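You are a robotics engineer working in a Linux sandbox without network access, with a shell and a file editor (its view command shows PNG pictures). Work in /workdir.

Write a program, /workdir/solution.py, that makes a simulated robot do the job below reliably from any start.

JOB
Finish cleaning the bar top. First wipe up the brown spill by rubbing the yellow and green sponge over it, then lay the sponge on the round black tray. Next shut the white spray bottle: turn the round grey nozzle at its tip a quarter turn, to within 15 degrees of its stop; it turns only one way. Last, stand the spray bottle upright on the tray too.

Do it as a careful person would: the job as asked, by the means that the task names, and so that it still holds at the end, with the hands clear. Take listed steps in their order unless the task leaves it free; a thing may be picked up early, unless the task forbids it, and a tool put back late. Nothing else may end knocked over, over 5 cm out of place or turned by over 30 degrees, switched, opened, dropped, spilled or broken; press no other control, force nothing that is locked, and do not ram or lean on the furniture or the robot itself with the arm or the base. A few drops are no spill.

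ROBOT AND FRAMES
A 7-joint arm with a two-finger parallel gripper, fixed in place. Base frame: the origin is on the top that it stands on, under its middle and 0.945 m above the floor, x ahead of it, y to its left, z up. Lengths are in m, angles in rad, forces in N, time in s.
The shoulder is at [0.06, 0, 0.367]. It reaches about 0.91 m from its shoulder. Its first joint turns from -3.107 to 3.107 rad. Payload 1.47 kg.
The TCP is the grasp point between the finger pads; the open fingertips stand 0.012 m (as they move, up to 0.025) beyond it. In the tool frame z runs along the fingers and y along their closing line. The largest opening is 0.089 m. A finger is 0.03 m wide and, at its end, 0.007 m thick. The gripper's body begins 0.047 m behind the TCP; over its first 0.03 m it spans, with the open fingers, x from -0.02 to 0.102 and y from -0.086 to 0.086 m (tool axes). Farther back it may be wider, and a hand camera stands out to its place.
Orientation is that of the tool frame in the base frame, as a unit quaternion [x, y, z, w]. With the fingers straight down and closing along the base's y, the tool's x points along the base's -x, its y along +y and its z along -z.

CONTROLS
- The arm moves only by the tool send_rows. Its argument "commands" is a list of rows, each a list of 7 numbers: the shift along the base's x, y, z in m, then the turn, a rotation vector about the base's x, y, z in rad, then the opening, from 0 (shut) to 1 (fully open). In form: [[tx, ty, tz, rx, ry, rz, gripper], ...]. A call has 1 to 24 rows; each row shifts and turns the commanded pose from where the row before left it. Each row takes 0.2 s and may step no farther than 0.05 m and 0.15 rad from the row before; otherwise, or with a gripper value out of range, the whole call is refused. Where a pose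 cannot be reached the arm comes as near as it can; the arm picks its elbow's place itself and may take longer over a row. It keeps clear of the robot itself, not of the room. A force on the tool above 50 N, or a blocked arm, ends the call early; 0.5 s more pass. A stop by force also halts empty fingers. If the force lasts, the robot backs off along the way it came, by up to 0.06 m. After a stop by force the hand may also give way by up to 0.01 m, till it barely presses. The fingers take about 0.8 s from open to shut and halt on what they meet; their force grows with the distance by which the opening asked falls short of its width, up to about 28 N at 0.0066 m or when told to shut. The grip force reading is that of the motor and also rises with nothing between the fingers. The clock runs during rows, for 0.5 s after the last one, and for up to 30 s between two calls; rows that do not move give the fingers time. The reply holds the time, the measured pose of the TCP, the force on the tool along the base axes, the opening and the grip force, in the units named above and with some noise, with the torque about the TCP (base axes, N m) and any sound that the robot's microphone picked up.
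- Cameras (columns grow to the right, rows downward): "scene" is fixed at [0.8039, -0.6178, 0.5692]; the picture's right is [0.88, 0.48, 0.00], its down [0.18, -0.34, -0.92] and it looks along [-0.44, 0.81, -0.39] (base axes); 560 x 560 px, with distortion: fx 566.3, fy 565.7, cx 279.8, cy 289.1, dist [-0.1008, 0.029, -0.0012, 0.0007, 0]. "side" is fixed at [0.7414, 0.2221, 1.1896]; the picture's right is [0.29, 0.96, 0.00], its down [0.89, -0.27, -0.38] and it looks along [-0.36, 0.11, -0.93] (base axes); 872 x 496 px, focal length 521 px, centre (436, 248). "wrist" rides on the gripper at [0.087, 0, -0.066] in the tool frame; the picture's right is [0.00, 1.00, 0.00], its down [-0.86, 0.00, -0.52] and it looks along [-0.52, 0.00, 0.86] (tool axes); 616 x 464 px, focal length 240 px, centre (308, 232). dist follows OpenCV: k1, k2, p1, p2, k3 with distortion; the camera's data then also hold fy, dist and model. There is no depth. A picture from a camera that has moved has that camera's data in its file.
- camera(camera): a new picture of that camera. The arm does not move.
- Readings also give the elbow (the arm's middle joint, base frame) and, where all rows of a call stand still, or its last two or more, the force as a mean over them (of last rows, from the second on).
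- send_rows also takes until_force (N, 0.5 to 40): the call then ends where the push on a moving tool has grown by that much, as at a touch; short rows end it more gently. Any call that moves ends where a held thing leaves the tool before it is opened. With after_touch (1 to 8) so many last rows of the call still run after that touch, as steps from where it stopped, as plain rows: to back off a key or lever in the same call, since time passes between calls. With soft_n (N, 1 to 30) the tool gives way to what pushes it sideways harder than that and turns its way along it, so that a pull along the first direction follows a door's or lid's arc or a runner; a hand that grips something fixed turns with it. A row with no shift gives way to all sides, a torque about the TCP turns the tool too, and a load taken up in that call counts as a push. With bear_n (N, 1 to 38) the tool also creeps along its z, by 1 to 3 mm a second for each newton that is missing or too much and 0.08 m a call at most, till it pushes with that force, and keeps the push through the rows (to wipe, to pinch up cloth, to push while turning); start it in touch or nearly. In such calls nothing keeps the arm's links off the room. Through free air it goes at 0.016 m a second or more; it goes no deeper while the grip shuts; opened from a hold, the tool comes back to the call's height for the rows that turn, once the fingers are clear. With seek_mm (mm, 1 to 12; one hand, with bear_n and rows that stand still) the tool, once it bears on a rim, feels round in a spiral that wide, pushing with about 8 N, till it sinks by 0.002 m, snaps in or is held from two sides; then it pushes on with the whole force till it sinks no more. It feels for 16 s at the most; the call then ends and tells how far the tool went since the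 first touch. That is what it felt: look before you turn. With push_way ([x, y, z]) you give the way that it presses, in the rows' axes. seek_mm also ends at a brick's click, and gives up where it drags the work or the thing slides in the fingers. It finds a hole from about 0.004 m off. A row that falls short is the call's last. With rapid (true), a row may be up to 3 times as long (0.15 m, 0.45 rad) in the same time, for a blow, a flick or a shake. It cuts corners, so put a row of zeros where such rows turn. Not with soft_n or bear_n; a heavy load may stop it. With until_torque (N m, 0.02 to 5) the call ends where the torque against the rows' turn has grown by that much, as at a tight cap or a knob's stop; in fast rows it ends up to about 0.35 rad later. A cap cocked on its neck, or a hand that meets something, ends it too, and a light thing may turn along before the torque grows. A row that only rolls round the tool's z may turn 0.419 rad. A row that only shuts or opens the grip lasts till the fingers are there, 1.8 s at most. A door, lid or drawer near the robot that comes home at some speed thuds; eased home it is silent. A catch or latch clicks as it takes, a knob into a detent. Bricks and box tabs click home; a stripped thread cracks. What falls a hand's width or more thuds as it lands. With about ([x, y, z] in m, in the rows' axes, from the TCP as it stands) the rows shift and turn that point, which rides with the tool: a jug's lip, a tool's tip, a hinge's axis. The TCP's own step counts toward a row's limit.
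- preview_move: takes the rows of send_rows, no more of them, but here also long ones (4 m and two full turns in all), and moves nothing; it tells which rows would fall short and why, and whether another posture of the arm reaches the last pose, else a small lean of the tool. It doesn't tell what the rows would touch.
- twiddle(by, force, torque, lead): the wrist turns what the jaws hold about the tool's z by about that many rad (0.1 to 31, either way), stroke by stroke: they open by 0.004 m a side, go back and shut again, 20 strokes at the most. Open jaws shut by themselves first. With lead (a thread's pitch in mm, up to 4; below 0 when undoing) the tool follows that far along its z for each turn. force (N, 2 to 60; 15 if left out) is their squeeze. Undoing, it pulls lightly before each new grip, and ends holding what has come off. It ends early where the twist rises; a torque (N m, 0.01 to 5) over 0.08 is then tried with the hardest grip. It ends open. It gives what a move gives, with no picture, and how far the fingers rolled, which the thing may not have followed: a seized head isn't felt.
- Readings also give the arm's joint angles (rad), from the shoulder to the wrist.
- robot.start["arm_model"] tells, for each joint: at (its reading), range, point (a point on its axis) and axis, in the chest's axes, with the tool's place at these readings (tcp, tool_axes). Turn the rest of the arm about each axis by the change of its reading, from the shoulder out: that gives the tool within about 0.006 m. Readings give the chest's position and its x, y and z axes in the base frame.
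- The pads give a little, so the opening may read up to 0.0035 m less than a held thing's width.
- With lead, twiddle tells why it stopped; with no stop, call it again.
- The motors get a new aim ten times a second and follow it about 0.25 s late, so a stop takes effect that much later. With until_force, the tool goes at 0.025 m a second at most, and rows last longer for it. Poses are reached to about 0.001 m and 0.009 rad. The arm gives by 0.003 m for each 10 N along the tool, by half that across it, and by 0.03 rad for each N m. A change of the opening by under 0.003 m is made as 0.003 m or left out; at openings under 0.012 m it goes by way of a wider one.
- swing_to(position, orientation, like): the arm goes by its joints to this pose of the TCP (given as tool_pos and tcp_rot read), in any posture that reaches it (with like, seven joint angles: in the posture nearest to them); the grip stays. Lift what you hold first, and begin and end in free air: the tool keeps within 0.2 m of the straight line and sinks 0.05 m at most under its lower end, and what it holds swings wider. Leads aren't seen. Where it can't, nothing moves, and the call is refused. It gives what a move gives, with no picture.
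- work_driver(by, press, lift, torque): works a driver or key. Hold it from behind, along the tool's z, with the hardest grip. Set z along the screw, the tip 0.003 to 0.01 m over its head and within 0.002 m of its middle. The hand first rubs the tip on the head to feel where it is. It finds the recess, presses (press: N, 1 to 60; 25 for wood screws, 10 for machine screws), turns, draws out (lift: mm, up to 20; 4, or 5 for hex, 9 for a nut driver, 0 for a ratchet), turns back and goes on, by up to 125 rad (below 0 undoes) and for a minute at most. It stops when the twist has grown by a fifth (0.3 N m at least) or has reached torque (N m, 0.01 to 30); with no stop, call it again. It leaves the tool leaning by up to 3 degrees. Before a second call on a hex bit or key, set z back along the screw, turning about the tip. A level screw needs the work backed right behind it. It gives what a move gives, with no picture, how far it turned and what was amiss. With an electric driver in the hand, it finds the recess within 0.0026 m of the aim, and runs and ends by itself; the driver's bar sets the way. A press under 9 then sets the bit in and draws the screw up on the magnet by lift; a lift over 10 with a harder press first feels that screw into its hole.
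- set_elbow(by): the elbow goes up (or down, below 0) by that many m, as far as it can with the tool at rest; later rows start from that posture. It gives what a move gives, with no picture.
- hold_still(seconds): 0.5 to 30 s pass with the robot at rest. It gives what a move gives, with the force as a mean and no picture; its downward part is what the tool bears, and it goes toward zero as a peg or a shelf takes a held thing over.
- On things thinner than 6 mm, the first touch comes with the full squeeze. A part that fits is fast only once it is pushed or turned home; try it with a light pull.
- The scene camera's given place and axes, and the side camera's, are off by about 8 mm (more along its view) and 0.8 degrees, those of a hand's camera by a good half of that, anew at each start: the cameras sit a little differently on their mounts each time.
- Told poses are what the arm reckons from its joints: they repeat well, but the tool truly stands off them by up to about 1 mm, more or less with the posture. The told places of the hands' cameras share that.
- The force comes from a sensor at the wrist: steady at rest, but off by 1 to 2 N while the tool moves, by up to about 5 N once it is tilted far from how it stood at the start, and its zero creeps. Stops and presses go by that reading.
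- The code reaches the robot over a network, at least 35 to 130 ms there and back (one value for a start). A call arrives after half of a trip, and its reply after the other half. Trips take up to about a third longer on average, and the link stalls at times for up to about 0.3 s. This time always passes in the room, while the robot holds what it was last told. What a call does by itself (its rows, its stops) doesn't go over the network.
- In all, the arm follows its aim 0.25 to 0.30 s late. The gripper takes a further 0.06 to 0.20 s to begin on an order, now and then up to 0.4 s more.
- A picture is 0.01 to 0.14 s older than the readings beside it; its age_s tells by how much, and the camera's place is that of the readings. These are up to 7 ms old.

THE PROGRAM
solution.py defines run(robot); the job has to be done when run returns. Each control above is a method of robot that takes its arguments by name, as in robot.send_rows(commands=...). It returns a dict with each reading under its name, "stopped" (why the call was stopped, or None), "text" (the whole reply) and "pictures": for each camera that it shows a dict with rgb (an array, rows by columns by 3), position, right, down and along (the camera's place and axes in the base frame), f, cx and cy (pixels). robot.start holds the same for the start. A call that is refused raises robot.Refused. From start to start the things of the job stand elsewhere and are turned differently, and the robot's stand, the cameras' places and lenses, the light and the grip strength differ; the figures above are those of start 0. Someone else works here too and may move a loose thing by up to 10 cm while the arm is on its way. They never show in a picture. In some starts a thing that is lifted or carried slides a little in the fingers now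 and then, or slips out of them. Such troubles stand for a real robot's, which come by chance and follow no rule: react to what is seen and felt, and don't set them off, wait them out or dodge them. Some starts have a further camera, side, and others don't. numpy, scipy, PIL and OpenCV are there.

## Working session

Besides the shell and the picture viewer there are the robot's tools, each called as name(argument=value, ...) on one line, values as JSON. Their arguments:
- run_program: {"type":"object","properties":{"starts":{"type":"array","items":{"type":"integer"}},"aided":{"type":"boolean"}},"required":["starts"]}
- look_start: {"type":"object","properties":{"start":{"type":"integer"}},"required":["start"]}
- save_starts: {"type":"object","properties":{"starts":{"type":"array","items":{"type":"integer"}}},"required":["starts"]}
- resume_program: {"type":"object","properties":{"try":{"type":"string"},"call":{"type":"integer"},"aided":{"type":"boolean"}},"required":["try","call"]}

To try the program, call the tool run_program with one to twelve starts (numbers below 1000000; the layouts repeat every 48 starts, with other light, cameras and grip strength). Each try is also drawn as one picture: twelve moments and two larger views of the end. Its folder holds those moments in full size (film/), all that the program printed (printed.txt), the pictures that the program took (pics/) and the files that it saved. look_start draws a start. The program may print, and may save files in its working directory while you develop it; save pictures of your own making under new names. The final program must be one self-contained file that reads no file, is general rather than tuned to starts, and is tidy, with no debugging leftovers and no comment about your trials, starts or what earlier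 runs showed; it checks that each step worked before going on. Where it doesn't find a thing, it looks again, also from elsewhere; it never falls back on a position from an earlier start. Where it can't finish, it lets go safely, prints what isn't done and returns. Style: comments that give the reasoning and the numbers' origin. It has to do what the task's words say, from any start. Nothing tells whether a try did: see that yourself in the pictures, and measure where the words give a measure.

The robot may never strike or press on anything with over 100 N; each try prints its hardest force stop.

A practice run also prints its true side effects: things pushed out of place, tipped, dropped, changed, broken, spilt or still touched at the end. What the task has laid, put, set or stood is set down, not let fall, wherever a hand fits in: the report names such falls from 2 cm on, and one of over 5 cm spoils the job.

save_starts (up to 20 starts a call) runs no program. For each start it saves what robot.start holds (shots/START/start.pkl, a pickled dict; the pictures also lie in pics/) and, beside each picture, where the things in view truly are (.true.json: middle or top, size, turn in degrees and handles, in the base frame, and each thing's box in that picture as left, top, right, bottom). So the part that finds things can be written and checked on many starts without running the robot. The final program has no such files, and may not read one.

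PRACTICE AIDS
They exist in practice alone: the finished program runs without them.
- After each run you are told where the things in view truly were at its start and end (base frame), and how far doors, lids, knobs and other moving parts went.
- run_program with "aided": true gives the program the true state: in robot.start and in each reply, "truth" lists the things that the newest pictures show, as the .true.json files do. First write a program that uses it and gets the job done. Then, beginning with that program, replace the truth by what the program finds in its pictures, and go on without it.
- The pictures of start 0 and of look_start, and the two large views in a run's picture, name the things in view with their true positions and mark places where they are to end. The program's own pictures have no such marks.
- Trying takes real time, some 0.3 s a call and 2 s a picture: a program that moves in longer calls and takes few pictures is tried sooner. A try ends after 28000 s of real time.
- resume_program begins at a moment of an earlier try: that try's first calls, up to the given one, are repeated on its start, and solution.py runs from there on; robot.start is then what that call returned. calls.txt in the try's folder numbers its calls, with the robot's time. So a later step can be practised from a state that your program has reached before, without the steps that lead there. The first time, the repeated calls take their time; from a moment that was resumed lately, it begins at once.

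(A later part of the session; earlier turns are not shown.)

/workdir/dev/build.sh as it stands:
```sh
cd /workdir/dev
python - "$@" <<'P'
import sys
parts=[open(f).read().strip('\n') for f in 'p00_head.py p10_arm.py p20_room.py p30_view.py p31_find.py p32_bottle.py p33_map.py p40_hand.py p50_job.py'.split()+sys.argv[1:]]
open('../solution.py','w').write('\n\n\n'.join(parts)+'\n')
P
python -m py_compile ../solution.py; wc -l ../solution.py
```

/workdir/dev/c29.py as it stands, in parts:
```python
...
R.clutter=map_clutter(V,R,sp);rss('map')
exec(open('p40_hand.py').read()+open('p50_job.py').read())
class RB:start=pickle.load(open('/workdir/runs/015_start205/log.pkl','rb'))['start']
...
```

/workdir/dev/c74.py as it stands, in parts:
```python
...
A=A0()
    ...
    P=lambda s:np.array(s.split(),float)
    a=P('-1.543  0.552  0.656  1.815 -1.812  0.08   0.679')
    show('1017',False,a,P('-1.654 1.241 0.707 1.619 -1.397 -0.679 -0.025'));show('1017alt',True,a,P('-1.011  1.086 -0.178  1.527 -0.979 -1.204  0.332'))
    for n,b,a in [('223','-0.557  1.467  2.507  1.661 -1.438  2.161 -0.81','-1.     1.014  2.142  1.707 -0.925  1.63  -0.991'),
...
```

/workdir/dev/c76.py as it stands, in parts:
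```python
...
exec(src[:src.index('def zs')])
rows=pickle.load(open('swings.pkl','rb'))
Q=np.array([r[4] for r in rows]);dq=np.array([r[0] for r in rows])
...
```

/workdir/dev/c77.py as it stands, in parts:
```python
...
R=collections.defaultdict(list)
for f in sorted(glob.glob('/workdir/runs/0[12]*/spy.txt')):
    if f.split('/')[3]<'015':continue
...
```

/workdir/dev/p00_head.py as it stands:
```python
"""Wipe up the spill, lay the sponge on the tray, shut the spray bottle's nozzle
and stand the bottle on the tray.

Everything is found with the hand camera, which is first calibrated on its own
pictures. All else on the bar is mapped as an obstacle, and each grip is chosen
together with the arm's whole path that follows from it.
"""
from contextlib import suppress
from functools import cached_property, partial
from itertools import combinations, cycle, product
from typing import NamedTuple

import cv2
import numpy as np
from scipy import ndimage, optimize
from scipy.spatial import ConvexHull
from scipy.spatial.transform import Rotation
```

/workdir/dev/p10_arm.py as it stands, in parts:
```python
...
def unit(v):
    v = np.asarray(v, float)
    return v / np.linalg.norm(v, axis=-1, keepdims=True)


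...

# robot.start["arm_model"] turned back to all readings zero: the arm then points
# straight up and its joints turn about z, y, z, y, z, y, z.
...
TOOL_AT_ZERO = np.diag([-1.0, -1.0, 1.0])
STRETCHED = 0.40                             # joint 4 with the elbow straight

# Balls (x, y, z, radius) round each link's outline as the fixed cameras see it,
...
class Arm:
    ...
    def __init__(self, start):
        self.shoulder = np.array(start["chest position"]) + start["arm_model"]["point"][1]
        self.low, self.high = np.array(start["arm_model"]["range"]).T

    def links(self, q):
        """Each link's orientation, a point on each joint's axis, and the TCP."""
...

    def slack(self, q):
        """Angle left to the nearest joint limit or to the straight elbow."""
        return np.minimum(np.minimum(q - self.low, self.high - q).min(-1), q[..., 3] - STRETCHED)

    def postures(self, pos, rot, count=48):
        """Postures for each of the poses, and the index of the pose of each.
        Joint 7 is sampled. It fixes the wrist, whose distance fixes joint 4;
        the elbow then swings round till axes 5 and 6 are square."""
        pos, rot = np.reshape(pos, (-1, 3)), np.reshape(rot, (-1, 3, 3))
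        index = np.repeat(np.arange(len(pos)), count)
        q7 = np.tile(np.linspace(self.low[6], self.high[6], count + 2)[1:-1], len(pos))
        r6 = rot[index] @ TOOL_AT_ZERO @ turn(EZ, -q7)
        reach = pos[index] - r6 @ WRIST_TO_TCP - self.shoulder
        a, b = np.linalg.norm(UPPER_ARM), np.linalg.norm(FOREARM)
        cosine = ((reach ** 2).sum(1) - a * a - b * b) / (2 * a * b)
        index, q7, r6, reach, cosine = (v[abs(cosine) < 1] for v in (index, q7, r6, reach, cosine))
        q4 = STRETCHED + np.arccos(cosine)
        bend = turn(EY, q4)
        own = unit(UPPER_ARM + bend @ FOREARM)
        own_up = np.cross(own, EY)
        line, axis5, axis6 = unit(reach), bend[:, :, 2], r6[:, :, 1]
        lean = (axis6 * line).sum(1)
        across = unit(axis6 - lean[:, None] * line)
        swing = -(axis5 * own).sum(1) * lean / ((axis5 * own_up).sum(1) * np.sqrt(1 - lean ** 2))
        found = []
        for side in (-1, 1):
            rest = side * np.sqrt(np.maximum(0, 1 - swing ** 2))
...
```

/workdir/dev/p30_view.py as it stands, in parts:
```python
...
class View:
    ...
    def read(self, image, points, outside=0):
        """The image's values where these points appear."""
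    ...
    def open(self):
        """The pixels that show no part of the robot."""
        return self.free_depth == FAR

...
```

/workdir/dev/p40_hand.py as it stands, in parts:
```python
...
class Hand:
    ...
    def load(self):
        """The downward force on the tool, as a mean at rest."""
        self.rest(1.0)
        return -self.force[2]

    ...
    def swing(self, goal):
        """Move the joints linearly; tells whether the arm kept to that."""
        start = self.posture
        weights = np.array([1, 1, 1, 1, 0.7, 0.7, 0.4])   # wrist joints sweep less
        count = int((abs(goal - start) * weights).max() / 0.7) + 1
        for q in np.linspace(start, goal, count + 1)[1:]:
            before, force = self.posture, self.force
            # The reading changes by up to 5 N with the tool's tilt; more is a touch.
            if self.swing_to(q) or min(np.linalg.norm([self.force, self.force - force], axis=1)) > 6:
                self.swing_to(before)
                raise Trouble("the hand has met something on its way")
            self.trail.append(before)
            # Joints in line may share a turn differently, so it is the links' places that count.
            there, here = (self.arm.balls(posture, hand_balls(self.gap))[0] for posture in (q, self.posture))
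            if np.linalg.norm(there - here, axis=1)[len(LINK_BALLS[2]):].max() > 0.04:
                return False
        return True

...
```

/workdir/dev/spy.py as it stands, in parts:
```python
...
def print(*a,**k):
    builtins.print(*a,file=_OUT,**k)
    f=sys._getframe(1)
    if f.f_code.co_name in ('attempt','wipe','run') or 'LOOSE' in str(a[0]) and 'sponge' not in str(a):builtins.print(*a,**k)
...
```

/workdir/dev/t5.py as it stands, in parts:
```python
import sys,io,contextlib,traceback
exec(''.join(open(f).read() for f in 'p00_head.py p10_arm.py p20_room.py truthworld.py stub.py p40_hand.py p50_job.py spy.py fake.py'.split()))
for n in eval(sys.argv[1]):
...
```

```bash
cd /workdir/dev; cp p10_arm.py p10_bak27.py; cp p40_hand.py p40_bak27.py; python - <<'E'
s=open('p10_arm.py').read()
old=s[s.index('    def slack(self, q):'):s.index('    def postures(self')]
new='''    def slack(self, q):
        """Angle left to the nearest joint limit or to the straight elbow. An elbow under
        the line from shoulder to wrist counts as near a limit, since the robot lifts it."""
        _, points = self.links(q)
        upper, line = points[3] - self.shoulder, unit(points[4] - self.shoulder)
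        rise = upper[..., 2] - line[..., 2] * (upper * line).sum(-1)
        return np.min([np.minimum(q - self.low, self.high - q).min(-1),
                       q[..., 3] - STRETCHED, 0.15 + 8 * rise], 0)

    def waypoints(self, start, goal):
        """Postures along a linear joint move, so close together that swing_to keeps to
        it either way. That takes another posture, and a wide way to it, wherever the tool,
        or a joint that is lower than the tool, would sink by more than about 0.05 m."""
        weights = np.array([1, 1, 1, 1, 0.7, 0.7, 0.4])   # wrist joints sweep less
        count = int((abs(goal - start) * weights).max() / 0.7) + 1
        rots, points = self.links(np.linspace(start, goal, 9))
        tcp = points[6][:, 2]
        joints = np.array([points[3][:, 2], points[4][:, 2], tcp - 0.15 * rots[6][:, 2, 2]])
        lower_end = min(tcp[0], tcp[-1])
        sinking = np.ptp(joints, axis=1) * (joints.min(1) < lower_end)
        if count == 1 and max(*sinking, lower_end - tcp.min()) < 0.035:
            return [goal]
        way = np.linspace(start, goal, max(count, 2) + 1)
        return [q for a, b in zip(way, way[1:]) for q in self.waypoints(a, b)]

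'''
open('p10_arm.py','w').write(s.replace(old,new))
s=open('p40_hand.py').read()
old=s[s.index('        start = self.posture\n        weights'):s.index('            before, force = self.posture')]
s=s.replace(old,'        for q in self.arm.waypoints(self.posture, goal):\n')
open('p40_hand.py','w').write(s)
E
cat > c78.py <<'E'
src=open('c74.py').read()
exec(src[:src.index('def zs')])
rows=pickle.load(open('swings.pkl','rb'))
n=np.array([len(A.waypoints(r[3],r[4])) for r in rows]);print(len(n),n.sum(),np.bincount(n))
print('dips',np.sort([r[7] for r in rows])[::-1][:10])
q0=np.array([-0.545,0.958,0.682,1.616,-0.037,-0.663,-0.332]);q1=np.array([-0.476,1.014,0.628,1.84,-0.007,-1.386,-0.711])
print(np.array(A.waypoints(q0,q1)))
P=lambda s:np.array(s.split(),float)
print(np.array(A.waypoints(P('-1.543  0.552  0.656  1.815 -1.812  0.08   0.679'),P('-1.654 1.241 0.707 1.619 -1.397 -0.679 -0.025'))))
E
OMP_NUM_THREADS=1 python c78.py; grep -n "slack" p2*.py p3*.py p40_hand.py p50_job.py | cut -c1-140; grep -h -B3 -A3 "refused" /workdir/runs/02[34]*/spy.txt | cut -c1-200 | head -40
```

```text
1472 1492 [   0 1462    4    2    4]
dips [0.023 0.022 0.021 0.02  0.02  0.02  0.02  0.018 0.016 0.016]
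[[-0.528  0.972  0.669  1.672 -0.029 -0.844 -0.427]
 [-0.51   0.986  0.655  1.728 -0.022 -1.024 -0.521]
 [-0.493  1.     0.641  1.784 -0.014 -1.205 -0.616]
 [-0.476  1.014  0.628  1.84  -0.007 -1.386 -0.711]]
[[-1.599  0.897  0.681  1.717 -1.605 -0.299  0.327]
 [-1.626  1.069  0.694  1.668 -1.501 -0.489  0.151]
 [-1.64   1.155  0.701  1.643 -1.449 -0.584  0.063]
 [-1.654  1.241  0.707  1.619 -1.397 -0.679 -0.025]]
p20_room.py:154:        least_slack, least_clear = (MIN_SLACK, TIGHT) if start is None else (MIN_SLACK / 2, TIGHT / 2)
p20_room.py:162:            q, slack, clear = first, self.arm.slack(first), np.full(len(first), ROOMY)
p20_room.py:165:                slack = np.minimum(slack, np.where(miss < 0.001, self.arm.slack(q), 0))
p20_room.py:168:                merit = (clear + 0.04 * np.minimum(slack, 0.45) - costs[index]
p20_room.py:171:                kept = (slack > least_slack) & (clear > least_clear) & (merit > most)
p20_room.py:172:                first, index, q, slack, clear, merit = (v[kept] for v in (first, index, q, slack, clear, merit))
p20_room.py:185:        end_slack = min(0.08, self.arm.slack(ends).min() - 0.01)
p20_room.py:194:            bad = (self.clearance(q, stage) < need) | (self.arm.slack(q) < end_slack)
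141 stand_bottle<attempt swing_to t 228.0 [0.2229, 0.2037, 0.3398] F [0.9, 1.0, 0.0] M [-0.05, 0.02, 0.2] gap 0.0577 0.0 dq 0.028  
142 stand_bottle<attempt swing_to t 229.2 [0.3098, 0.0809, 0.4163] F [0.7, 1.4, 0.0] M [-0.06, 0.02, 0.13] gap 0.0577 0.1 dq 0.024  
143 stand_bottle<attempt swing_to t 230.4 [0.3329, 0.159, 0.329] F [0.4, 1.2, 0.0] M [-0.09, 0.02, 0.07] gap 0.0577 0.2 dq 0.036  
stand_bottle: swing_to was refused: it found no way there; nothing moved
    plan look_from 192 (37, 0.055, array([-1.773, -1.097,  1.013,  2.513,  1.192,  2.333, -1.932])) 0.4s
144 look_from<overview<map_room swing_to t 232.4 [0.3474, 0.0766, 0.3372] F [0.4, 1.3, -0.2] M [-0.11, 0.02, 0.06] gap 0.0577 0.1 dq 0.039  
146 look_from<overview<map_room PIC 31 rss 453 peak 482
```

```bash
cd /workdir/runs; grep -l "refused" 0*/spy.txt; for d in 024_start239 023_start232; do echo == $d; grep -B12 -A3 "refused" $d/spy.txt | cut -c1-190; done
```

```text
016_start211/spy.txt
020_start1013/spy.txt
021_start1004/spy.txt
023_start232/spy.txt
025_start239/spy.txt
== 024_start239
== 023_start232
    plan look_from 360 (338, 0.055, array([ 0.144,  0.186,  1.329,  1.903, -0.651,  1.59 , -2.306])) 0.6s
135 look_from<study_bottle<stand_bottle swing_to t 213.0 [0.335, 0.3374, 0.3395] F [-0.2, -0.6, 0.2] M [0.09, -0.03, -0.03] gap 0.0417 0.0 dq 0.002  
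136 look_from<study_bottle<stand_bottle swing_to t 214.2 [0.2536, 0.3874, 0.3647] F [-0.4, -0.1, 0.7] M [0.06, -0.01, 0.03] gap 0.0417 0.0 dq 0.003  
137 look_from<study_bottle<stand_bottle hold_still t 215.3 [0.2536, 0.3877, 0.365] F [0.0, 0.0, 0.2] M [0.02, 0.01, 0.01] gap 0.0417 0.0   
138 look_from<study_bottle<stand_bottle PIC 30 rss 450 peak 482
    find_bottle (array([0.311, 0.302, 0.   ]), 270.0, 'flat')
    plan stand_bottle 1848 (626, 0.029, array([-1.738, -1.282,  1.931,  2.798,  2.177,  2.614, -2.805])) 5.5s
139 stand_bottle<attempt send_rows t 224.2 [0.2529, 0.3891, 0.3659] F [-0.5, -0.2, 0.4] M [0.04, -0.04, 0.04] gap 0.0577 0.0   
140 stand_bottle<attempt swing_to t 226.3 [0.2122, 0.1817, 0.3208] F [0.5, -0.8, 0.1] M [0.07, 0.03, -0.11] gap 0.0577 0.0 dq 0.002  
141 stand_bottle<attempt swing_to t 228.0 [0.2229, 0.2037, 0.3398] F [0.9, 1.0, 0.0] M [-0.05, 0.02, 0.2] gap 0.0577 0.0 dq 0.028  
142 stand_bottle<attempt swing_to t 229.2 [0.3098, 0.0809, 0.4163] F [0.7, 1.4, 0.0] M [-0.06, 0.02, 0.13] gap 0.0577 0.1 dq 0.024  
143 stand_bottle<attempt swing_to t 230.4 [0.3329, 0.159, 0.329] F [0.4, 1.2, 0.0] M [-0.09, 0.02, 0.07] gap 0.0577 0.2 dq 0.036  
stand_bottle: swing_to was refused: it found no way there; nothing moved
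    plan look_from 192 (37, 0.055, array([-1.773, -1.097,  1.013,  2.513,  1.192,  2.333, -1.932])) 0.4s
144 look_from<overview<map_room swing_to t 232.4 [0.3474, 0.0766, 0.3372] F [0.4, 1.3, -0.2] M [-0.11, 0.02, 0.06] gap 0.0577 0.1 dq 0.039  
146 look_from<overview<map_room PIC 31 rss 453 peak 482
```

```bash
cd /workdir/runs; for d in 016_start211 020_start1013 021_start1004 025_start239; do echo == $d; grep -B7 -A1 "refused" $d/spy.txt | cut -c1-170; done; cd ../dev; cat > c79.py <<'E'
src=open('c74.py').read()
exec(src[:src.index('def zs')])
for q in ([-1.738, -1.282,  1.931,  2.798,  2.177,  2.614, -2.805],):
    q=np.array(q);print(np.array(A.links(q)[1]))
D=pickle.load(open('/workdir/runs/023_start232/log.pkl','rb'));print(D['start']['arm_model']['range'])
E
python c79.py
```

```text
== 016_start211
    find_bottle (array([0.331, 0.27 , 0.   ]), 299.8, 'flat')
    plan stand_bottle 1848 (1542, 0.033, array([-1.856, -1.438,  1.899,  2.723,  2.165,  2.762, -2.805])) 3.2s
169 stand_bottle<attempt send_rows t 251.6 [0.2751, 0.2914, 0.3851] F [0.0, 0.2, 0.1] M [-0.01, 0.02, -0.04] gap 0.0576 0.1   
170 stand_bottle<attempt swing_to t 254.3 [0.4383, 0.0307, 0.4018] F [-0.4, 0.5, 0.0] M [-0.08, -0.04, 0.02] gap 0.0576 0.0 dq 0.03  
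171 stand_bottle<attempt swing_to t 256.5 [0.3638, -0.2355, 0.4872] F [-0.2, 0.4, -0.1] M [-0.07, -0.04, 0.05] gap 0.0576 0.1 dq 0.12  
172 stand_bottle<attempt swing_to t 258.2 [0.2798, 0.046, 0.337] F [-0.4, 0.6, -0.1] M [-0.06, -0.03, 0.1] gap 0.0576 0.1 dq 0.01  
173 stand_bottle<attempt swing_to t 260.6 [0.1512, 0.1744, 0.1945] F [0.0, 0.8, -0.2] M [-0.02, 0.01, 0.1] gap 0.0576 0.0 dq 0.05  
stand_bottle: swing_to was refused: it found no way there; nothing moved
    plan look_from 192 (37, 0.055, array([-1.973, -0.723,  1.374,  2.15 ,  1.095,  2.106, -1.932])) 0.3s
== 020_start1013
      TRUTH LOOSE spray bottle [0.635, 0.223, 0.14] -> [0.571, 0.14, 0.246] 24
226 look_from<overview<map_room swing_to t 373.2 [0.5772, 0.1851, 0.3003] F [-2.8, 1.0, -7.8] M [0.23, 0.03, -0.46] gap 0.0581 0.5 dq 0.003  
      TRUTH LOOSE spray bottle [0.571, 0.14, 0.246] -> [0.505, 0.083, 0.266] 17
227 look_from<overview<map_room swing_to t 374.7 [0.5046, 0.1127, 0.3158] F [-1.7, 1.4, -8.5] M [0.13, -0.09, -0.3] gap 0.0577 0.1 dq 0.006  
      TRUTH LOOSE spray bottle [0.505, 0.083, 0.266] -> [0.536, 0.094, 0.215] 17
229 look_from<overview<map_room PIC 39 rss 501 peak 530
    plan look_from 192 (65, 0.055, array([-0.177,  0.34 ,  1.108,  1.738, -0.94 ,  1.147,  0.935])) 0.2s
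stand_bottle: swing_to was refused: it found no way there; nothing moved
    plan look_from 192 (30, 0.055, array([-1.381,  0.402,  1.118,  2.403, -1.736, -0.593,  0.686])) 0.2s
== 021_start1004
211 look_from<overview<<lambda> swing_to t 350.4 [0.4283, 0.3167, 0.4001] F [-0.6, 0.0, 0.3] M [0.07, -0.07, 0.04] gap 0.0415 0.0 dq 0.010  
213 look_from<overview<<lambda> PIC 42 rss 503 peak 540
    plan look_from 192 (171, 0.055, array([-1.612, -1.367,  0.478,  1.863,  0.813,  2.457,  1.558])) 0.7s
214 look_from<overview<<lambda> swing_to t 353.6 [0.4244, 0.1874, 0.4204] F [-0.2, -0.1, 1.1] M [0.09, -0.09, 0.03] gap 0.0415 0.1 dq 0.001  
215 look_from<overview<<lambda> swing_to t 354.9 [0.374, 0.1261, 0.4739] F [0.0, -0.3, 0.9] M [0.08, -0.04, -0.02] gap 0.0415 0.1 dq 0.010  
216 look_from<overview<<lambda> swing_to t 356.2 [0.3064, 0.1283, 0.5246] F [-0.4, 0.4, 0.1] M [-0.05, -0.04, -0.01] gap 0.0415 0.1 dq 0.092  
    like [-1.612 -1.367  0.478  1.863  0.813  2.457  1.558] got [-1.306 -1.206  0.572  1.913  0.724  2.236  1.805]
stand_bottle: swing_to was refused: it found no way there; nothing moved
    plan look_from 192 (178, 0.055, array([-1.71 , -1.104,  0.629,  1.908,  0.821,  2.452,  2.431])) 0.6s
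== 025_start239
    plan stand_bottle 1848 (1526, 0.024, array([-0.985,  0.681,  1.053,  2.957,  1.893,  0.942,  2.805])) 4.4s
146 stand_bottle<attempt send_rows t 235.4 [0.2915, 0.4069, 0.3355] F [-0.7, 1.9, 0.1] M [-0.25, -0.12, 0.1] gap 0.0581 0.0   
147 stand_bottle<attempt swing_to t 237.6 [0.2244, 0.4026, 0.3586] F [-1.5, 1.6, -0.8] M [-0.18, -0.06, 0.22] gap 0.0581 0.1 dq 0.005  
148 stand_bottle<attempt swing_to t 239.5 [0.2877, 0.4268, 0.4064] F [-2.1, -0.7, -1.1] M [0.06, 0.13, -0.28] gap 0.0581 0.0 dq 0.007  
149 stand_bottle<attempt swing_to t 241.5 [0.446, 0.3636, 0.3471] F [-1.6, -4.4, -0.9] M [-0.05, 0.04, -0.25] gap 0.0581 0.0 dq 0.005  
150 stand_bottle<attempt swing_to t 243.4 [0.3645, 0.3221, 0.2545] F [-1.2, -4.5, -0.5] M [0.01, 0.0, -0.09] gap 0.0581 0.1 dq 0.002  
151 stand_bottle<attempt swing_to t 244.4 [0.3202, 0.3056, 0.222] F [-1.1, -4.6, -0.5] M [0.06, -0.02, -0.04] gap 0.0581 0.0 dq 0.001  
stand_bottle: swing_to was refused: it found no way there; nothing moved
    plan look_from 192 (40, 0.055, array([-0.477, -0.306,  0.657,  2.183,  0.652,  1.602,  2.306])) 0.4s
[[ 0.06   0.     0.367]
 [ 0.06   0.     0.367]
 [ 0.06   0.     0.367]
 [ 0.156  0.274  0.433]
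 [ 0.286 -0.017  0.285]
 [ 0.286 -0.017  0.285]
 [ 0.311  0.221  0.188]]
[[-3.05433, 3.05433], [-2.02458, 2.05949], [-3.05433, 3.05433], [-0.05236, 3.15905], [-3.05433, 3.05433], [-1.65806, 3.10669], [-3.05433, 3.05433]]
```

```bash
cd /workdir/dev; cat > c80.py <<'E'
import re,collections
src=open('c74.py').read()
exec(src[:src.index('def zs')])
R=collections.defaultdict(list)
for f in sorted(glob.glob('/workdir/runs/0[12]*/spy.txt')):
    if f.split('/')[3]<'015':continue
    for l in open(f):
        if l.startswith('    plan') and 'array' in l:
            b=np.array(eval(l[l.index('array(')+6:l.rindex('])')+1]));R[l.split()[1]].append((b,f.split('/')[3]))
for k,v in R.items():
    for j,sg in ((3,1),(5,1),(5,-1)):
        v.sort(key=lambda x:-sg*x[0][j]);print(k,len(v),'q%d'%(j+1),[(round(float(x[0][j]),2),x[1].replace('_start','_')) for x in v[:6]])
rows=pickle.load(open('swings.pkl','rb'))
Q=np.array([r[4] for r in rows]);print(np.sort(Q[:,3])[-15:],np.sort(Q[:,5])[-15:],np.sort(Q[:,5])[:10])
E
OMP_NUM_THREADS=1 python c80.py | cut -c1-230
```

```text
look_from 1327 q4 [(2.73, '025_1011'), (2.72, '020_1011'), (2.72, '025_1011'), (2.72, '025_1011'), (2.71, '020_1011'), (2.71, '022_1002')]
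look_from 1327 q6 [(2.64, '021_1004'), (2.6, '023_231'), (2.6, '021_1004'), (2.58, '022_1003'), (2.56, '022_1003'), (2.49, '021_1004')]
look_from 1327 q6 [(-1.23, '020_1017'), (-1.2, '017_222'), (-1.19, '017_222'), (-1.18, '022_1017'), (-1.16, '020_1013'), (-1.16, '024_239')]
plan_pickup 127 q4 [(2.75, '020_1017'), (2.75, '022_1017'), (2.74, '021_1017'), (2.74, '020_1017'), (2.74, '015_201'), (2.74, '015_201')]
plan_pickup 127 q6 [(1.8, '022_1017'), (1.59, '017_213'), (1.42, '021_1017'), (1.28, '015_201'), (1.24, '020_1001'), (1.22, '019_216')]
plan_pickup 127 q6 [(-0.73, '020_1013'), (-0.5, '020_1013'), (-0.5, '021_1013'), (-0.5, '022_1013'), (-0.49, '025_1013'), (0.35, '017_213')]
press_and_draw 45 q4 [(2.48, '021_1017'), (2.48, '022_1017'), (2.44, '020_1017'), (2.43, '015_201'), (1.54, '020_1002'), (1.21, '019_25')]
press_and_draw 45 q6 [(1.7, '015_201'), (1.7, '020_1017'), (1.45, '021_1017'), (1.45, '022_1017'), (1.14, '016_211'), (0.9, '023_229')]
press_and_draw 45 q6 [(0.02, '015_200'), (0.02, '015_200'), (0.03, '015_200'), (0.03, '019_216'), (0.05, '024_234'), (0.06, '020_1002')]
carry_sponge 125 q4 [(2.74, '015_201'), (2.74, '020_1017'), (2.73, '021_1017'), (2.69, '022_1013'), (2.68, '021_1013'), (2.68, '025_1013')]
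carry_sponge 125 q6 [(1.86, '017_213'), (1.8, '022_1017'), (1.73, '022_1017'), (1.71, '023_233'), (1.69, '017_213'), (1.59, '015_208')]
carry_sponge 125 q6 [(-0.67, '020_1013'), (-0.56, '022_1013'), (-0.55, '025_1013'), (-0.55, '021_1013'), (-0.55, '020_1013'), (-0.45, '021_1013')]
look_past_sponge 115 q4 [(2.38, '021_1003'), (2.36, '022_1003'), (2.34, '025_1003'), (2.34, '024_235'), (2.27, '015_200'), (2.26, '017_220')]
look_past_sponge 115 q6 [(1.78, '022_1017'), (1.66, '022_1017'), (1.63, '015_205'), (1.62, '023_233'), (1.52, '017_215'), (1.46, '023_233')]
look_past_sponge 115 q6 [(-0.87, '022_1013'), (-0.86, '025_1013'), (-0.86, '020_1013'), (-0.86, '021_1013'), (-0.78, '025_1013'), (-0.76, '022_1013')]
turn_nozzle 71 q4 [(2.8, '019_225'), (2.79, '019_1010'), (2.79, '024_238'), (2.79, '025_238'), (2.78, '017_223'), (2.72, '015_202')]
turn_nozzle 71 q6 [(2.52, '025_239'), (2.52, '024_239'), (2.4, '023_231'), (2.32, '017_220'), (2.29, '015_200'), (2.29, '017_219')]
turn_nozzle 71 q6 [(0.42, '020_1013'), (0.43, '020_1013'), (0.55, '022_1017'), (0.59, '017_222'), (0.6, '015_208'), (0.66, '025_1013')]
stand_bottle 75 q4 [(2.96, '025_239'), (2.81, '024_239'), (2.8, '023_232'), (2.79, '019_227'), (2.77, '024_239'), (2.76, '024_237')]
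stand_bottle 75 q6 [(2.76, '016_211'), (2.67, '019_227'), (2.64, '019_25'), (2.63, '017_217'), (2.61, '023_232'), (2.58, '021_1003')]
stand_bottle 75 q6 [(-1.48, '025_239'), (-1.21, '020_1013'), (-1.2, '025_1013'), (-1.18, '022_1017'), (-1.13, '021_1013'), (-1.13, '022_1013')]
[2.707 2.709 2.71  2.718 2.719 2.722 2.726 2.729 2.734 2.743 2.747 2.788 2.788 2.79  2.804] [2.405 2.425 2.455 2.456 2.457 2.466 2.478 2.494 2.498 2.511 2.513 2.553 2.585 2.599 2.644] [-1.231 -1.201 -1.194 -1.184 -1.162 -1.158 -1.
```

```bash
cd /workdir/dev; python - <<'E'
s=open('p10_arm.py').read()
s=s.replace('''STRETCHED = 0.40                             # joint 4 with the elbow straight
''','''STRETCHED, FOLDED = 0.40, 3.0                # joint 4: elbow straight; wrist against the column
''')
s=s.replace('''        self.low, self.high = np.array(start["arm_model"]["range"]).T
''','''        self.low, self.high = np.array(start["arm_model"]["range"]).T
        self.low[3], self.high[3] = STRETCHED, FOLDED
''')
s=s.replace('''        """Angle left to the nearest joint limit or to the straight elbow. An elbow under
        the line from shoulder to wrist counts as near a limit, since the robot lifts it."""''','''        """Angle left to the nearest joint limit. An elbow under the line from
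        shoulder to wrist counts as near a limit, since the robot would lift it."""''')
s=s.replace('''        return np.min([np.minimum(q - self.low, self.high - q).min(-1),
                       q[..., 3] - STRETCHED, 0.15 + 8 * rise], 0)
''','''        return np.minimum(np.minimum(q - self.low, self.high - q).min(-1), 0.15 + 8 * rise)
''')
open('p10_arm.py','w').write(s)
E
grep -n "arm.low\|arm.high\|self.low\|self.high" p[0-5]0_{head,arm,room,view,hand,job}.py p3[123]*.py 2>/dev/null | cut -c1-150; sh build.sh spy.py
```

```text
p10_arm.py:99:        self.low, self.high = np.array(start["arm_model"]["range"]).T
p10_arm.py:100:        self.low[3], self.high[3] = STRETCHED, FOLDED
p10_arm.py:131:        return np.minimum(np.minimum(q - self.low, self.high - q).min(-1), 0.15 + 8 * rise)
p10_arm.py:155:        q7 = np.tile(np.linspace(self.low[6], self.high[6], count + 2)[1:-1], len(pos))
p20_room.py:204:            aim = np.clip(aim, self.arm.low + 0.1, self.arm.high - 0.1)
p50_job.py:294:            self.lower(2.5 if self.holds == "sponge" else 5.5)
2175 ../solution.py
```

run_program(starts=[1013,239,232,229,1011,211], aided=true)

```text
start 1013: the program ran to its end; ended at 331 s after 207 calls; force stops 0; side effects: none; picture: runs/028_start1013/film.png
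truly, at the start (base frame, m): sponge middle [0.274, 0.052, 0.016]; round tray middle [0.6, 0.3, 0.012], turned 0.0 degrees; spray bottle nozzle middle [0.824, -0.084, 0.259], turned to 90.0 degrees (shut 0.0, open 90.0); spray bottle middle [0.812, -0.036, 0.135], turned 104.0 degrees; twist-off cap middle [0.295, 0.385, 0.226], turned 30.0 degrees; ring pull middle [0.367, 0.292, 0.097], turned to -0.0 degrees (shut 0.0, open 85.0); scored flap middle [0.388, 0.3, 0.095], turned to 0.0 degrees (shut 0.0, open 80.0); lemon-lime soda can middle [0.375, 0.295, 0.05], turned 20.0 degrees; pour spout middle [0.282, 0.54, 0.301], turned 24.0 degrees
truly, at the end (base frame, m): sponge middle [0.56, 0.362, 0.02]; round tray middle [0.6, 0.3, 0.012], turned 0.0 degrees; spray bottle nozzle middle [0.68, 0.222, 0.263], turned to 1.1 degrees (shut 0.0, open 90.0); spray bottle middle [0.641, 0.252, 0.139], turned 142.0 degrees; spray bottle trigger middle [0.67, 0.23, 0.229], turned to -0.0 degrees (shut 0.0, open 20.0); twist-off cap middle [0.295, 0.385, 0.226], turned 30.0 degrees; scored flap middle [0.388, 0.3, 0.095], turned to 0.0 degrees (shut 0.0, open 80.0); ring pull middle [0.367, 0.292, 0.097], turned to -0.0 degrees (shut 0.0, open 85.0); lemon-lime soda can middle [0.375, 0.295, 0.05], turned 20.0 degrees; pour spout middle [0.282, 0.54, 0.301], turned 24.0 degrees; peach bellini bottle middle [0.295, 0.385, 0.113], turned 30.0 degrees; pour spout middle [0.18, 0.49, 0.307], turned 24.0 degrees; ice cube middle [0.624, 0.549, 0.194], turned -2.0 degrees; ice cube middle [0.651, 0.563, 0.221], turned 7.0 degrees; ice cube middle [0.653, 0.546, 0.194], turned -6.0 degrees; spirit measure middle [0.265, 0.215, 0.044], turned 0.0 degrees
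truly, parts that move: spray bottle nozzle turns from 0 (shut) to 90 (open) degrees: 90 at the start, 1.1 to 90 on the way, 1.1 at the end; ring pull turns from 0 (shut) to 85 (open) degrees: -0 at the start, -0 to -0 on the way, -0 at the end; scored flap turns from 0 (shut) to 80 (open) degrees: 0 at the start, 0 to 0 on the way, 0 at the end; spray bottle trigger turns from 0 (shut) to 20 (open) degrees: -0 at the start, -0 to -0 on the way, -0 at the end; top bar drawer unit drawer slides from 0 (shut) to 475 (open) mm: 0 at the start, 0 to 0 on the way, 0 at the end; second bar drawer unit drawer slides from 0 (shut) to 475 (open) mm: 0 at the start, 0 to 0 on the way, 0 at the end
The spill is wiped up, the nozzle is shut, and sponge and bottle are on the tray.
END rss 453 peak 482

start 239: the program ran to its end; ended at 318 s after 211 calls; force stops 0; side effects: none; picture: runs/028_start239/film.png
truly, at the start (base frame, m): sponge middle [0.544, 0.622, 0.016]; round tray middle [0.636, 0.212, 0.012], turned -135.0 degrees; spray bottle nozzle middle [0.213, 0.373, 0.259], turned to 90.0 degrees (shut 0.0, open 90.0); spray bottle middle [0.261, 0.363, 0.135], turned -11.0 degrees; spray bottle trigger middle [0.225, 0.37, 0.225], turned to -0.0 degrees (shut 0.0, open 20.0)
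truly, at the end (base frame, m): sponge middle [0.704, 0.183, 0.02]; round tray middle [0.636, 0.212, 0.012], turned -135.0 degrees; spray bottle nozzle middle [0.599, 0.335, 0.263], turned to 0.0 degrees (shut 0.0, open 90.0); spray bottle middle [0.596, 0.286, 0.139], turned -93.0 degrees; ice cube middle [0.786, -0.01, 0.221], turned -128.0 degrees; ice cube middle [0.773, 0.001, 0.194], turned -141.0 degrees; ice cube middle [0.796, 0.02, 0.194], turned -137.0 degrees; plain tall glass middle [0.484, -0.039, 0.113], turned -135.0 degrees; spray bottle trigger middle [0.598, 0.322, 0.229], turned to -0.0 degrees (shut 0.0, open 20.0); sugar-rimmed glass middle [0.79, 0.004, 0.113], turned -135.0 degrees; ice cube middle [0.44, -0.166, 0.07], turned -102.0 degrees; ice cube middle [0.464, -0.194, 0.067], turned -141.0 degrees; ice cube middle [0.399, -0.172, 0.07], turned -127.0 degrees; ice cube middle [0.494, -0.234, 0.056], turned -177.0 degrees; coaster middle [0.403, 0.113, 0.003], turned -127.0 degrees; ice cube middle [0.382, -0.204, 0.073], turned -136.0 degrees
truly, parts that move: spray bottle nozzle turns from 0 (shut) to 90 (open) degrees: 90 at the start, -0 to 90 on the way, 0 at the end; spray bottle trigger turns from 0 (shut) to 20 (open) degrees: -0 at the start, -0 to -0 on the way, -0 at the end; ring pull turns from 0 (shut) to 85 (open) degrees: -0 at the start, -0 to -0 on the way, -0 at the end; scored flap turns from 0 (shut) to 80 (open) degrees: 0 at the start, 0 to 0 on the way, 0 at the end
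The spill is wiped up, the nozzle is shut, and sponge and bottle are on the tray.
END rss 453 peak 482

start 232: the program ran to its end; ended at 286 s after 198 calls; force stops 0; side effects: none; picture: runs/028_start232/film.png
truly, at the start (base frame, m): sponge middle [0.554, 0.598, 0.016]; round tray middle [0.636, 0.212, 0.012], turned -135.0 degrees; spray bottle nozzle middle [0.31, 0.352, 0.259], turned to 90.0 degrees (shut 0.0, open 90.0); spray bottle middle [0.31, 0.303, 0.135], turned -89.0 degrees; spray bottle trigger middle [0.31, 0.34, 0.225], turned to -0.0 degrees (shut 0.0, open 20.0)
truly, at the end (base frame, m): sponge middle [0.671, 0.142, 0.02]; round tray middle [0.636, 0.212, 0.012], turned -135.0 degrees; spray bottle nozzle middle [0.563, 0.295, 0.263], turned to 0.0 degrees (shut 0.0, open 90.0); spray bottle middle [0.563, 0.246, 0.139], turned -90.0 degrees; spray bottle trigger middle [0.563, 0.282, 0.229], turned to -0.0 degrees (shut 0.0, open 20.0); ice cube middle [0.786, -0.01, 0.221], turned -128.0 degrees; ice cube middle [0.773, 0.001, 0.194], turned -141.0 degrees; ice cube middle [0.796, 0.02, 0.194], turned -137.0 degrees; ice cube middle [0.801, -0.013, 0.195], turned -141.0 degrees; plain tall glass middle [0.484, -0.039, 0.113], turned -135.0 degrees; sugar-rimmed glass middle [0.79, 0.004, 0.113], turned -135.0 degrees; twist-off cap middle [0.912, 0.368, 0.226], turned -105.0 degrees; scored flap middle [0.786, 0.363, 0.095], turned to 0.0 degrees (shut 0.0, open 80.0)
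truly, parts that move: spray bottle nozzle turns from 0 (shut) to 90 (open) degrees: 90 at the start, -0 to 90 on the way, 0 at the end; spray bottle trigger turns from 0 (shut) to 20 (open) degrees: -0 at the start, -0 to -0 on the way, -0 at the end; ring pull turns from 0 (shut) to 85 (open) degrees: -0 at the start, -0 to -0 on the way, -0 at the end; scored flap turns from 0 (shut) to 80 (open) degrees: 0 at the start, 0 to 0 on the way, 0 at the end
The spill is wiped up, the nozzle is shut, and sponge and bottle are on the tray.
END rss 454 peak 483

start 229: the program ran to its end; ended at 307 s after 199 calls; force stops 0; side effects: none; picture: runs/028_start229/film.png
truly, at the start (base frame, m): sponge middle [0.508, 0.57, 0.016]; round tray middle [0.636, 0.212, 0.012], turned -135.0 degrees; spray bottle nozzle middle [0.184, 0.325, 0.259], turned to 90.0 degrees (shut 0.0, open 90.0); spray bottle middle [0.233, 0.319, 0.135], turned -7.0 degrees; plain tall glass middle [0.484, -0.039, 0.113], turned -135.0 degrees; ice cube middle [0.44, -0.166, 0.07], turned -102.0 degrees; ice cube middle [0.399, -0.172, 0.07], turned -127.0 degrees; ice cube middle [0.382, -0.204, 0.073], turned -136.0 degrees; ice cube middle [0.464, -0.194, 0.067], turned -141.0 degrees; ice cube middle [0.416, -0.168, 0.047], turned -166.0 degrees; ice cube middle [0.363, -0.226, 0.069], turned -98.0 degrees; ice cube middle [0.786, -0.01, 0.221], turned -128.0 degrees; ice cube middle [0.773, 0.001, 0.194], turned -141.0 degrees; ice cube middle [0.414, -0.236, 0.061], turned -69.0 degrees; ice cube middle [0.396, -0.212, 0.045], turned -165.0 degrees; ice cube middle [0.485, -0.206, 0.047], turned -117.0 degrees
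truly, at the end (base frame, m): sponge middle [0.711, 0.191, 0.02]; round tray middle [0.636, 0.212, 0.012], turned -135.0 degrees; spray bottle nozzle middle [0.506, 0.168, 0.263], turned to 0.0 degrees (shut 0.0, open 90.0); spray bottle middle [0.553, 0.182, 0.139], turned 17.0 degrees; spray bottle trigger middle [0.518, 0.171, 0.229], turned to -0.0 degrees (shut 0.0, open 20.0); ice cube middle [0.786, -0.01, 0.221], turned -128.0 degrees; ice cube middle [0.773, 0.001, 0.194], turned -141.0 degrees; ice cube middle [0.796, 0.02, 0.194], turned -137.0 degrees; ice cube middle [0.801, -0.013, 0.195], turned -141.0 degrees; twist-off cap middle [0.912, 0.368, 0.226], turned -105.0 degrees; sugar-rimmed glass middle [0.79, 0.004, 0.113], turned -135.0 degrees; plain tall glass middle [0.484, -0.039, 0.113], turned -135.0 degrees; scored flap middle [0.786, 0.363, 0.095], turned to 0.0 degrees (shut 0.0, open 80.0); ring pull middle [0.795, 0.383, 0.097], turned to -0.0 degrees (shut 0.0, open 85.0); pour spout middle [1.031, 0.267, 0.301], turned -111.0 degrees
truly, parts that move: spray bottle nozzle turns from 0 (shut) to 90 (open) degrees: 90 at the start, 0 to 90 on the way, 0 at the end; spray bottle trigger turns from 0 (shut) to 20 (open) degrees: -0 at the start, -0 to -0 on the way, -0 at the end; ring pull turns from 0 (shut) to 85 (open) degrees: -0 at the start, -0 to -0 on the way, -0 at the end; scored flap turns from 0 (shut) to 80 (open) degrees: 0 at the start, 0 to 0 on the way, 0 at the end; top bar drawer unit drawer slides from 0 (shut) to 475 (open) mm: 0 at the start, 0 to 0 on the way, 0 at the end
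The spill is wiped up, the nozzle is shut, and sponge and bottle are on the tray.
END rss 454 peak 483

start 1011: the program ran to its end; ended at 290 s after 191 calls; force stops 0; side effects: none; picture: runs/028_start1011/film.png
truly, at the start (base frame, m): sponge middle [0.807, 0.02, 0.016]; round tray middle [0.5, -0.3, 0.012], turned -180.0 degrees; spray bottle nozzle middle [0.317, 0.109, 0.259], turned to 90.0 degrees (shut 0.0, open 90.0); spray bottle middle [0.346, 0.069, 0.135], turned -54.0 degrees; spray bottle trigger middle [0.324, 0.099, 0.225], turned to -0.0 degrees (shut 0.0, open 20.0)
truly, at the end (base frame, m): sponge middle [0.527, -0.366, 0.02]; round tray middle [0.5, -0.3, 0.012], turned -180.0 degrees; spray bottle nozzle middle [0.397, -0.221, 0.263], turned to 0.2 degrees (shut 0.0, open 90.0); spray bottle middle [0.426, -0.261, 0.139], turned -54.0 degrees; spray bottle trigger middle [0.404, -0.231, 0.229], turned to -0.0 degrees (shut 0.0, open 20.0); ice cube middle [0.449, -0.563, 0.221], turned -173.0 degrees; ice cube middle [0.447, -0.546, 0.194], turned 174.0 degrees; ice cube middle [0.476, -0.549, 0.194], turned 178.0 degrees; ice cube middle [0.457, -0.576, 0.195], turned 174.0 degrees
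truly, parts that move: spray bottle nozzle turns from 0 (shut) to 90 (open) degrees: 90 at the start, 0.2 to 90 on the way, 0.2 at the end; spray bottle trigger turns from 0 (shut) to 20 (open) degrees: -0 at the start, -0 to -0 on the way, -0 at the end; ring pull turns from 0 (shut) to 85 (open) degrees: -0 at the start, -0 to -0 on the way, -0 at the end; scored flap turns from 0 (shut) to 80 (open) degrees: 0 at the start, 0 to 0 on the way, 0 at the end; second bar drawer unit drawer slides from 0 (shut) to 475 (open) mm: 0 at the start, 0 to 0 on the way, 0 at the end
The spill is wiped up, the nozzle is shut, and sponge and bottle are on the tray.
END rss 458 peak 487

start 211: the program ran to its end; ended at 407 s after 272 calls; force stops 0; side effects: none; picture: runs/028_start211/film.png
truly, at the start (base frame, m): sponge middle [0.623, 0.629, 0.016]; round tray middle [0.636, 0.212, 0.012], turned -135.0 degrees; spray bottle nozzle middle [0.306, 0.315, 0.259], turned to 90.0 degrees (shut 0.0, open 90.0); spray bottle middle [0.33, 0.272, 0.135], turned -61.0 degrees; spray bottle trigger middle [0.312, 0.304, 0.225], turned to -0.0 degrees (shut 0.0, open 20.0)
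truly, at the end (base frame, m): sponge middle [0.675, 0.146, 0.02]; round tray middle [0.636, 0.212, 0.012], turned -135.0 degrees; spray bottle nozzle middle [0.65, 0.267, 0.263], turned to 0.0 degrees (shut 0.0, open 90.0); spray bottle middle [0.601, 0.266, 0.139], turned -179.0 degrees; spray bottle trigger middle [0.638, 0.267, 0.229], turned to -0.0 degrees (shut 0.0, open 20.0); ice cube middle [0.786, -0.01, 0.221], turned -128.0 degrees; ice cube middle [0.796, 0.02, 0.194], turned -137.0 degrees; ice cube middle [0.773, 0.001, 0.194], turned -141.0 degrees; twist-off cap middle [0.912, 0.368, 0.226], turned -105.0 degrees; scored flap middle [0.786, 0.363, 0.095], turned to 0.0 degrees (shut 0.0, open 80.0); ice cube middle [0.801, -0.013, 0.195], turned -141.0 degrees; ring pull middle [0.795, 0.383, 0.097], turned to -0.0 degrees (shut 0.0, open 85.0); ice cube middle [0.809, -0.001, 0.148], turned -103.0 degrees; pour spout middle [1.031, 0.267, 0.301], turned -111.0 degrees; lemon-lime soda can middle [0.792, 0.375, 0.05], turned -115.0 degrees
truly, parts that move: spray bottle nozzle turns from 0 (shut) to 90 (open) degrees: 90 at the start, -0 to 90 on the way, 0 at the end; spray bottle trigger turns from 0 (shut) to 20 (open) degrees: -0 at the start, -0 to -0 on the way, -0 at the end; scored flap turns from 0 (shut) to 80 (open) degrees: 0 at the start, 0 to 0 on the way, 0 at the end; ring pull turns from 0 (shut) to 85 (open) degrees: -0 at the start, -0 to -0 on the way, -0 at the end; second bar drawer unit drawer slides from 0 (shut) to 475 (open) mm: 0 at the start, 0 to 0 on the way, 0 at the end
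stand_bottle: no free way for the arm
The spill is wiped up, the nozzle is shut, and sponge and bottle are on the tray.
END rss 516 peak 557
```

```bash
cd /workdir; python dev/brief.py 028_start1013 028_start239 028_start232 028_start229 028_start1011 028_start211; grep -n "plan stand_bottle" runs/028*/spy.txt | cut -c1-200; grep -B3 -A1 "like" runs/028*/spy.txt | cut -c1-220
```

```text
== 028_start1013 plan_p:0.055 carry_:0.055 left0, seen1.00 carry_:0.036 turn_n:None turn_n:0.055 m0.64 m0.57 [101 turn_ dF [0.1, 0.4, 2.5] g0.0238] [102 turn_ dF [-0.3, 1.3, 0.5] g0.0417] [103 turn_ dF [-1.0, 1.5, 0.3] g0.0417] noz46,1.55 turn_n:0.055 m0.66 m0.71 [122 turn_ dF [0.7, -1.7, 1.9] g0.0238] [123 turn_ dF [-0.3, -0.9, 2.5] g0.0238] [124 turn_ dF [-1.0, 1.3, -0.1] g0.0417] [125 turn_ dF [-1.2, 1.5, 0.0] g0.0417] noz7,1.35 stand_:0.055 m0.61 [162 stand dF [-1.0, -0.8, 0.1] g0.0347] peak482 lean [0.069 0.065 0.033]
== 028_start239 plan_p:0.029 plan_p:0.055 press_:0.055 plan_p:0.055 carry_:0.055 left0, seen0.97 carry_:0.036 turn_n:0.055 m0.77 m0.69 [117 turn_nozzle stopped in row 8: the torque grew by the amount asked; the commanded p] noz1,2.12 stand_:0.025 m0.72 [160 stand dF [1.6, 0.0, 0.5] g0.0353] slid0.006 [182 leave dF [0.4, -2.5, 0.7] g0.0388] [185 leave dF [0.3, -2.9, 0.4] g0.0388] [186 leave dF [0.4, -2.7, 0.7] g0.0455] [189 leave dF [0.4, -2.9, 0.9] g0.0455] [190 leave dF [0.4, -2.8, 0.8] g0.0577] [193 leave dF [0.5, -2.6, 0.6] g0.0577] [194 leave dF [0.6, -2.8, 0.8] g0.0577] [195 leave dF [0.6, -2.7, 0.7] g0.0577] peak482 lean [0.159 0.066 0.017]
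== 028_start232 plan_p:None plan_p:0.055 press_:0.055 plan_p:0.055 carry_:0.055 left0, seen1.00 carry_:0.036 turn_n:0.055 m0.73 m0.69 [115 turn_ dF [1.5, -0.2, -0.9] g0.0238] [116 turn_ dF [1.1, -0.2, -0.1] g0.0417] [117 turn_ dF [1.1, -0.5, -0.3] g0.0417] noz3,2.01 stand_:0.041 m0.72 [152 stand dF [-0.1, -1.4, 0.3] g0.0351] slid0.012 peak483 lean [0.079 0.051 0.021]
== 028_start229 plan_p:None plan_p:0.055 press_:0.055 plan_p:0.055 carry_:0.055 left0, seen0.99 carry_:0.036 turn_n:0.054 m0.70 m0.65 [112 turn_ dF [-1.7, -0.4, 4.3] g0.024] [113 turn_ dF [-0.7, -0.5, 4.4] g0.024] noz2,1.93 stand_:0.055 m0.71 [155 stand dF [-1.8, -0.3, 1.5] g0.0329] [176 leave dF [-1.3, -0.6, 0.5] g0.0391] refit[-0.001  0.003 -0.006] refitNone peak483 lean [0.042 0.123 0.019]
== 028_start1011 plan_p:0.054 carry_:0.055 left0, seen1.00 carry_:0.036 turn_n:0.055 m0.74 m0.66 [101 turn_ dF [0.2, -1.1, 0.0] g0.0239] [102 turn_nozzle stopped in row 8: the torque grew by the amount asked; the commanded p] noz2,1.8 stand_:0.055 m0.65 [145 stand dF [1.3, -0.6, 0.5] g0.0347] peak487 lean [0.062 0.059 0.009]
== 028_start211 plan_p:None plan_p:None plan_p:None plan_p:None plan_p:None plan_p:0.055 press_:None press_:None press_:0.036 plan_p:None plan_p:None plan_p:None plan_p:0.053 press_:0.045 plan_p:0.055 carry_:0.055 left0, seen1.00 carry_:0.036 turn_n:0.055 m0.67 m0.63 [155 turn_ dF [-0.8, 1.0, -0.5] g0.0236] [156 turn_ dF [-0.3, 1.9, 2.0] g0.0236] [157 turn_ dF [-0.4, 1.7, 0.1] g0.0416] noz2,1.94 stand_:0.03 
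!! stand_bottle: no free way for the arm
 stand_:0.023 m0.69 slid0.009 slid0.009 slid0.009 slid0.009 slid0.009 [248 leave dF [-0.6, 1.0, 3.2] g0.0396] [251 leave dF [-0.5, 1.5, 2.5] g0.0396] [252 leave dF [-0.5, 1.1, 0.1] g0.0456] refit[ 0.    -0.005  0.   ] [255 leave dF [-0.2, 1.5, 2.2] g0.046] refit[ 0.    -0.008  0.001] peak557 lean [0.091 0.056 0.029]
runs/028_start1011/spy.txt:154:    plan stand_bottle 1848 (517, 0.055, array([ 0.828,  1.331, -0.618,  1.067,  0.016,  2.373,  2.556])) 3.0s
runs/028_start1013/spy.txt:174:    plan stand_bottle 1848 (118, 0.055, array([-0.802,  1.44 ,  0.951,  1.942, -0.277, -1.165, -0.935])) 3.0s
runs/028_start211/spy.txt:223:    plan stand_bottle 1848 (463, 0.03, array([ 0.261,  1.569,  1.245,  2.701, -2.33 ,  2.87 ,  2.68 ])) 3.1s
runs/028_start211/spy.txt:261:    plan stand_bottle 1848 (442, 0.023, array([-2.628, -0.851,  2.83 ,  1.468,  0.724,  2.029, -2.805])) 3.2s
runs/028_start229/spy.txt:167:    plan stand_bottle 1848 (522, 0.055, array([-1.591, -1.39 ,  2.794,  0.706, -0.281,  2.429,  2.556])) 2.8s
runs/028_start232/spy.txt:165:    plan stand_bottle 1848 (472, 0.041, array([ 0.24 ,  1.   ,  1.479,  2.667, -1.731,  2.2  ,  2.805])) 3.8s
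runs/028_start239/spy.txt:173:    plan stand_bottle 1848 (1206, 0.025, array([ 0.036,  0.7  ,  0.112,  2.402, -1.806, -1.161,  0.062])) 3.3s
runs/028_start211/spy.txt-    find_spill (909, array([0.431, 0.455, 0.   ]))
runs/028_start211/spy.txt-    plan look_from 192 (189, 0.055, array([ 1.063, -0.058, -0.399,  1.527, -0.014,  1.677,  0.686])) 0.9s
runs/028_start211/spy.txt-36 look_from<overview<map_room swing_to t 50.2 [0.4138, 0.2675, 0.5241] F [-0.2, 0.2, 0.1] M [-0.03, -0.02, 0.0] gap 0.0888 0.1 dq 0.004  
runs/028_start211/spy.txt:    like [ 1.063 -0.058 -0.399  1.527 -0.014  1.677  0.686] got [ 0.777 -0.054 -0.127  1.531  0.002  1.676  0.672]
runs/028_start211/spy.txt-38 look_from<overview<map_room PIC 10 rss 275 peak 302
--
runs/028_start211/spy.txt-50 press_and_draw<<genexpr><drag_sponge send_rows t 76.7 [0.5507, 0.3929, 0.4529] F [0.1, 0.1, 0.1] M [-0.01, 0.03, -0.03] gap 0.0244 0.0   
runs/028_start211/spy.txt-51 press_and_draw<<genexpr><drag_sponge swing_to t 78.8 [0.6611, 0.2595, 0.6264] F [-0.1, 0.2, 0.2] M [-0.02, 0.05, -0.09] gap 0.0244 0.0 dq 0.001  
runs/028_start211/spy.txt-52 press_and_draw<<genexpr><drag_sponge swing_to t 80.2 [0.6689, 0.0684, 0.8292] F [0.0, -0.2, -0.2] M [0.05, 0.03, -0.08] gap 0.0244 0.0 dq 0.003  
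runs/028_start211/spy.txt:    like [ 0.317 -0.026 -0.338  1.385  1.222  0.661  1.279] got [ 0.677 -0.028 -0.693  1.382  1.215  0.66   1.279]
runs/028_start211/spy.txt-53 press_and_draw<<genexpr><drag_sponge swing_to t 81.6 [0.6499, 0.0247, 0.8791] F [0.0, 0.3, 0.0] M [0.03, 0.06, -0.13] gap 0.0244 0.0 dq 0.001  
```

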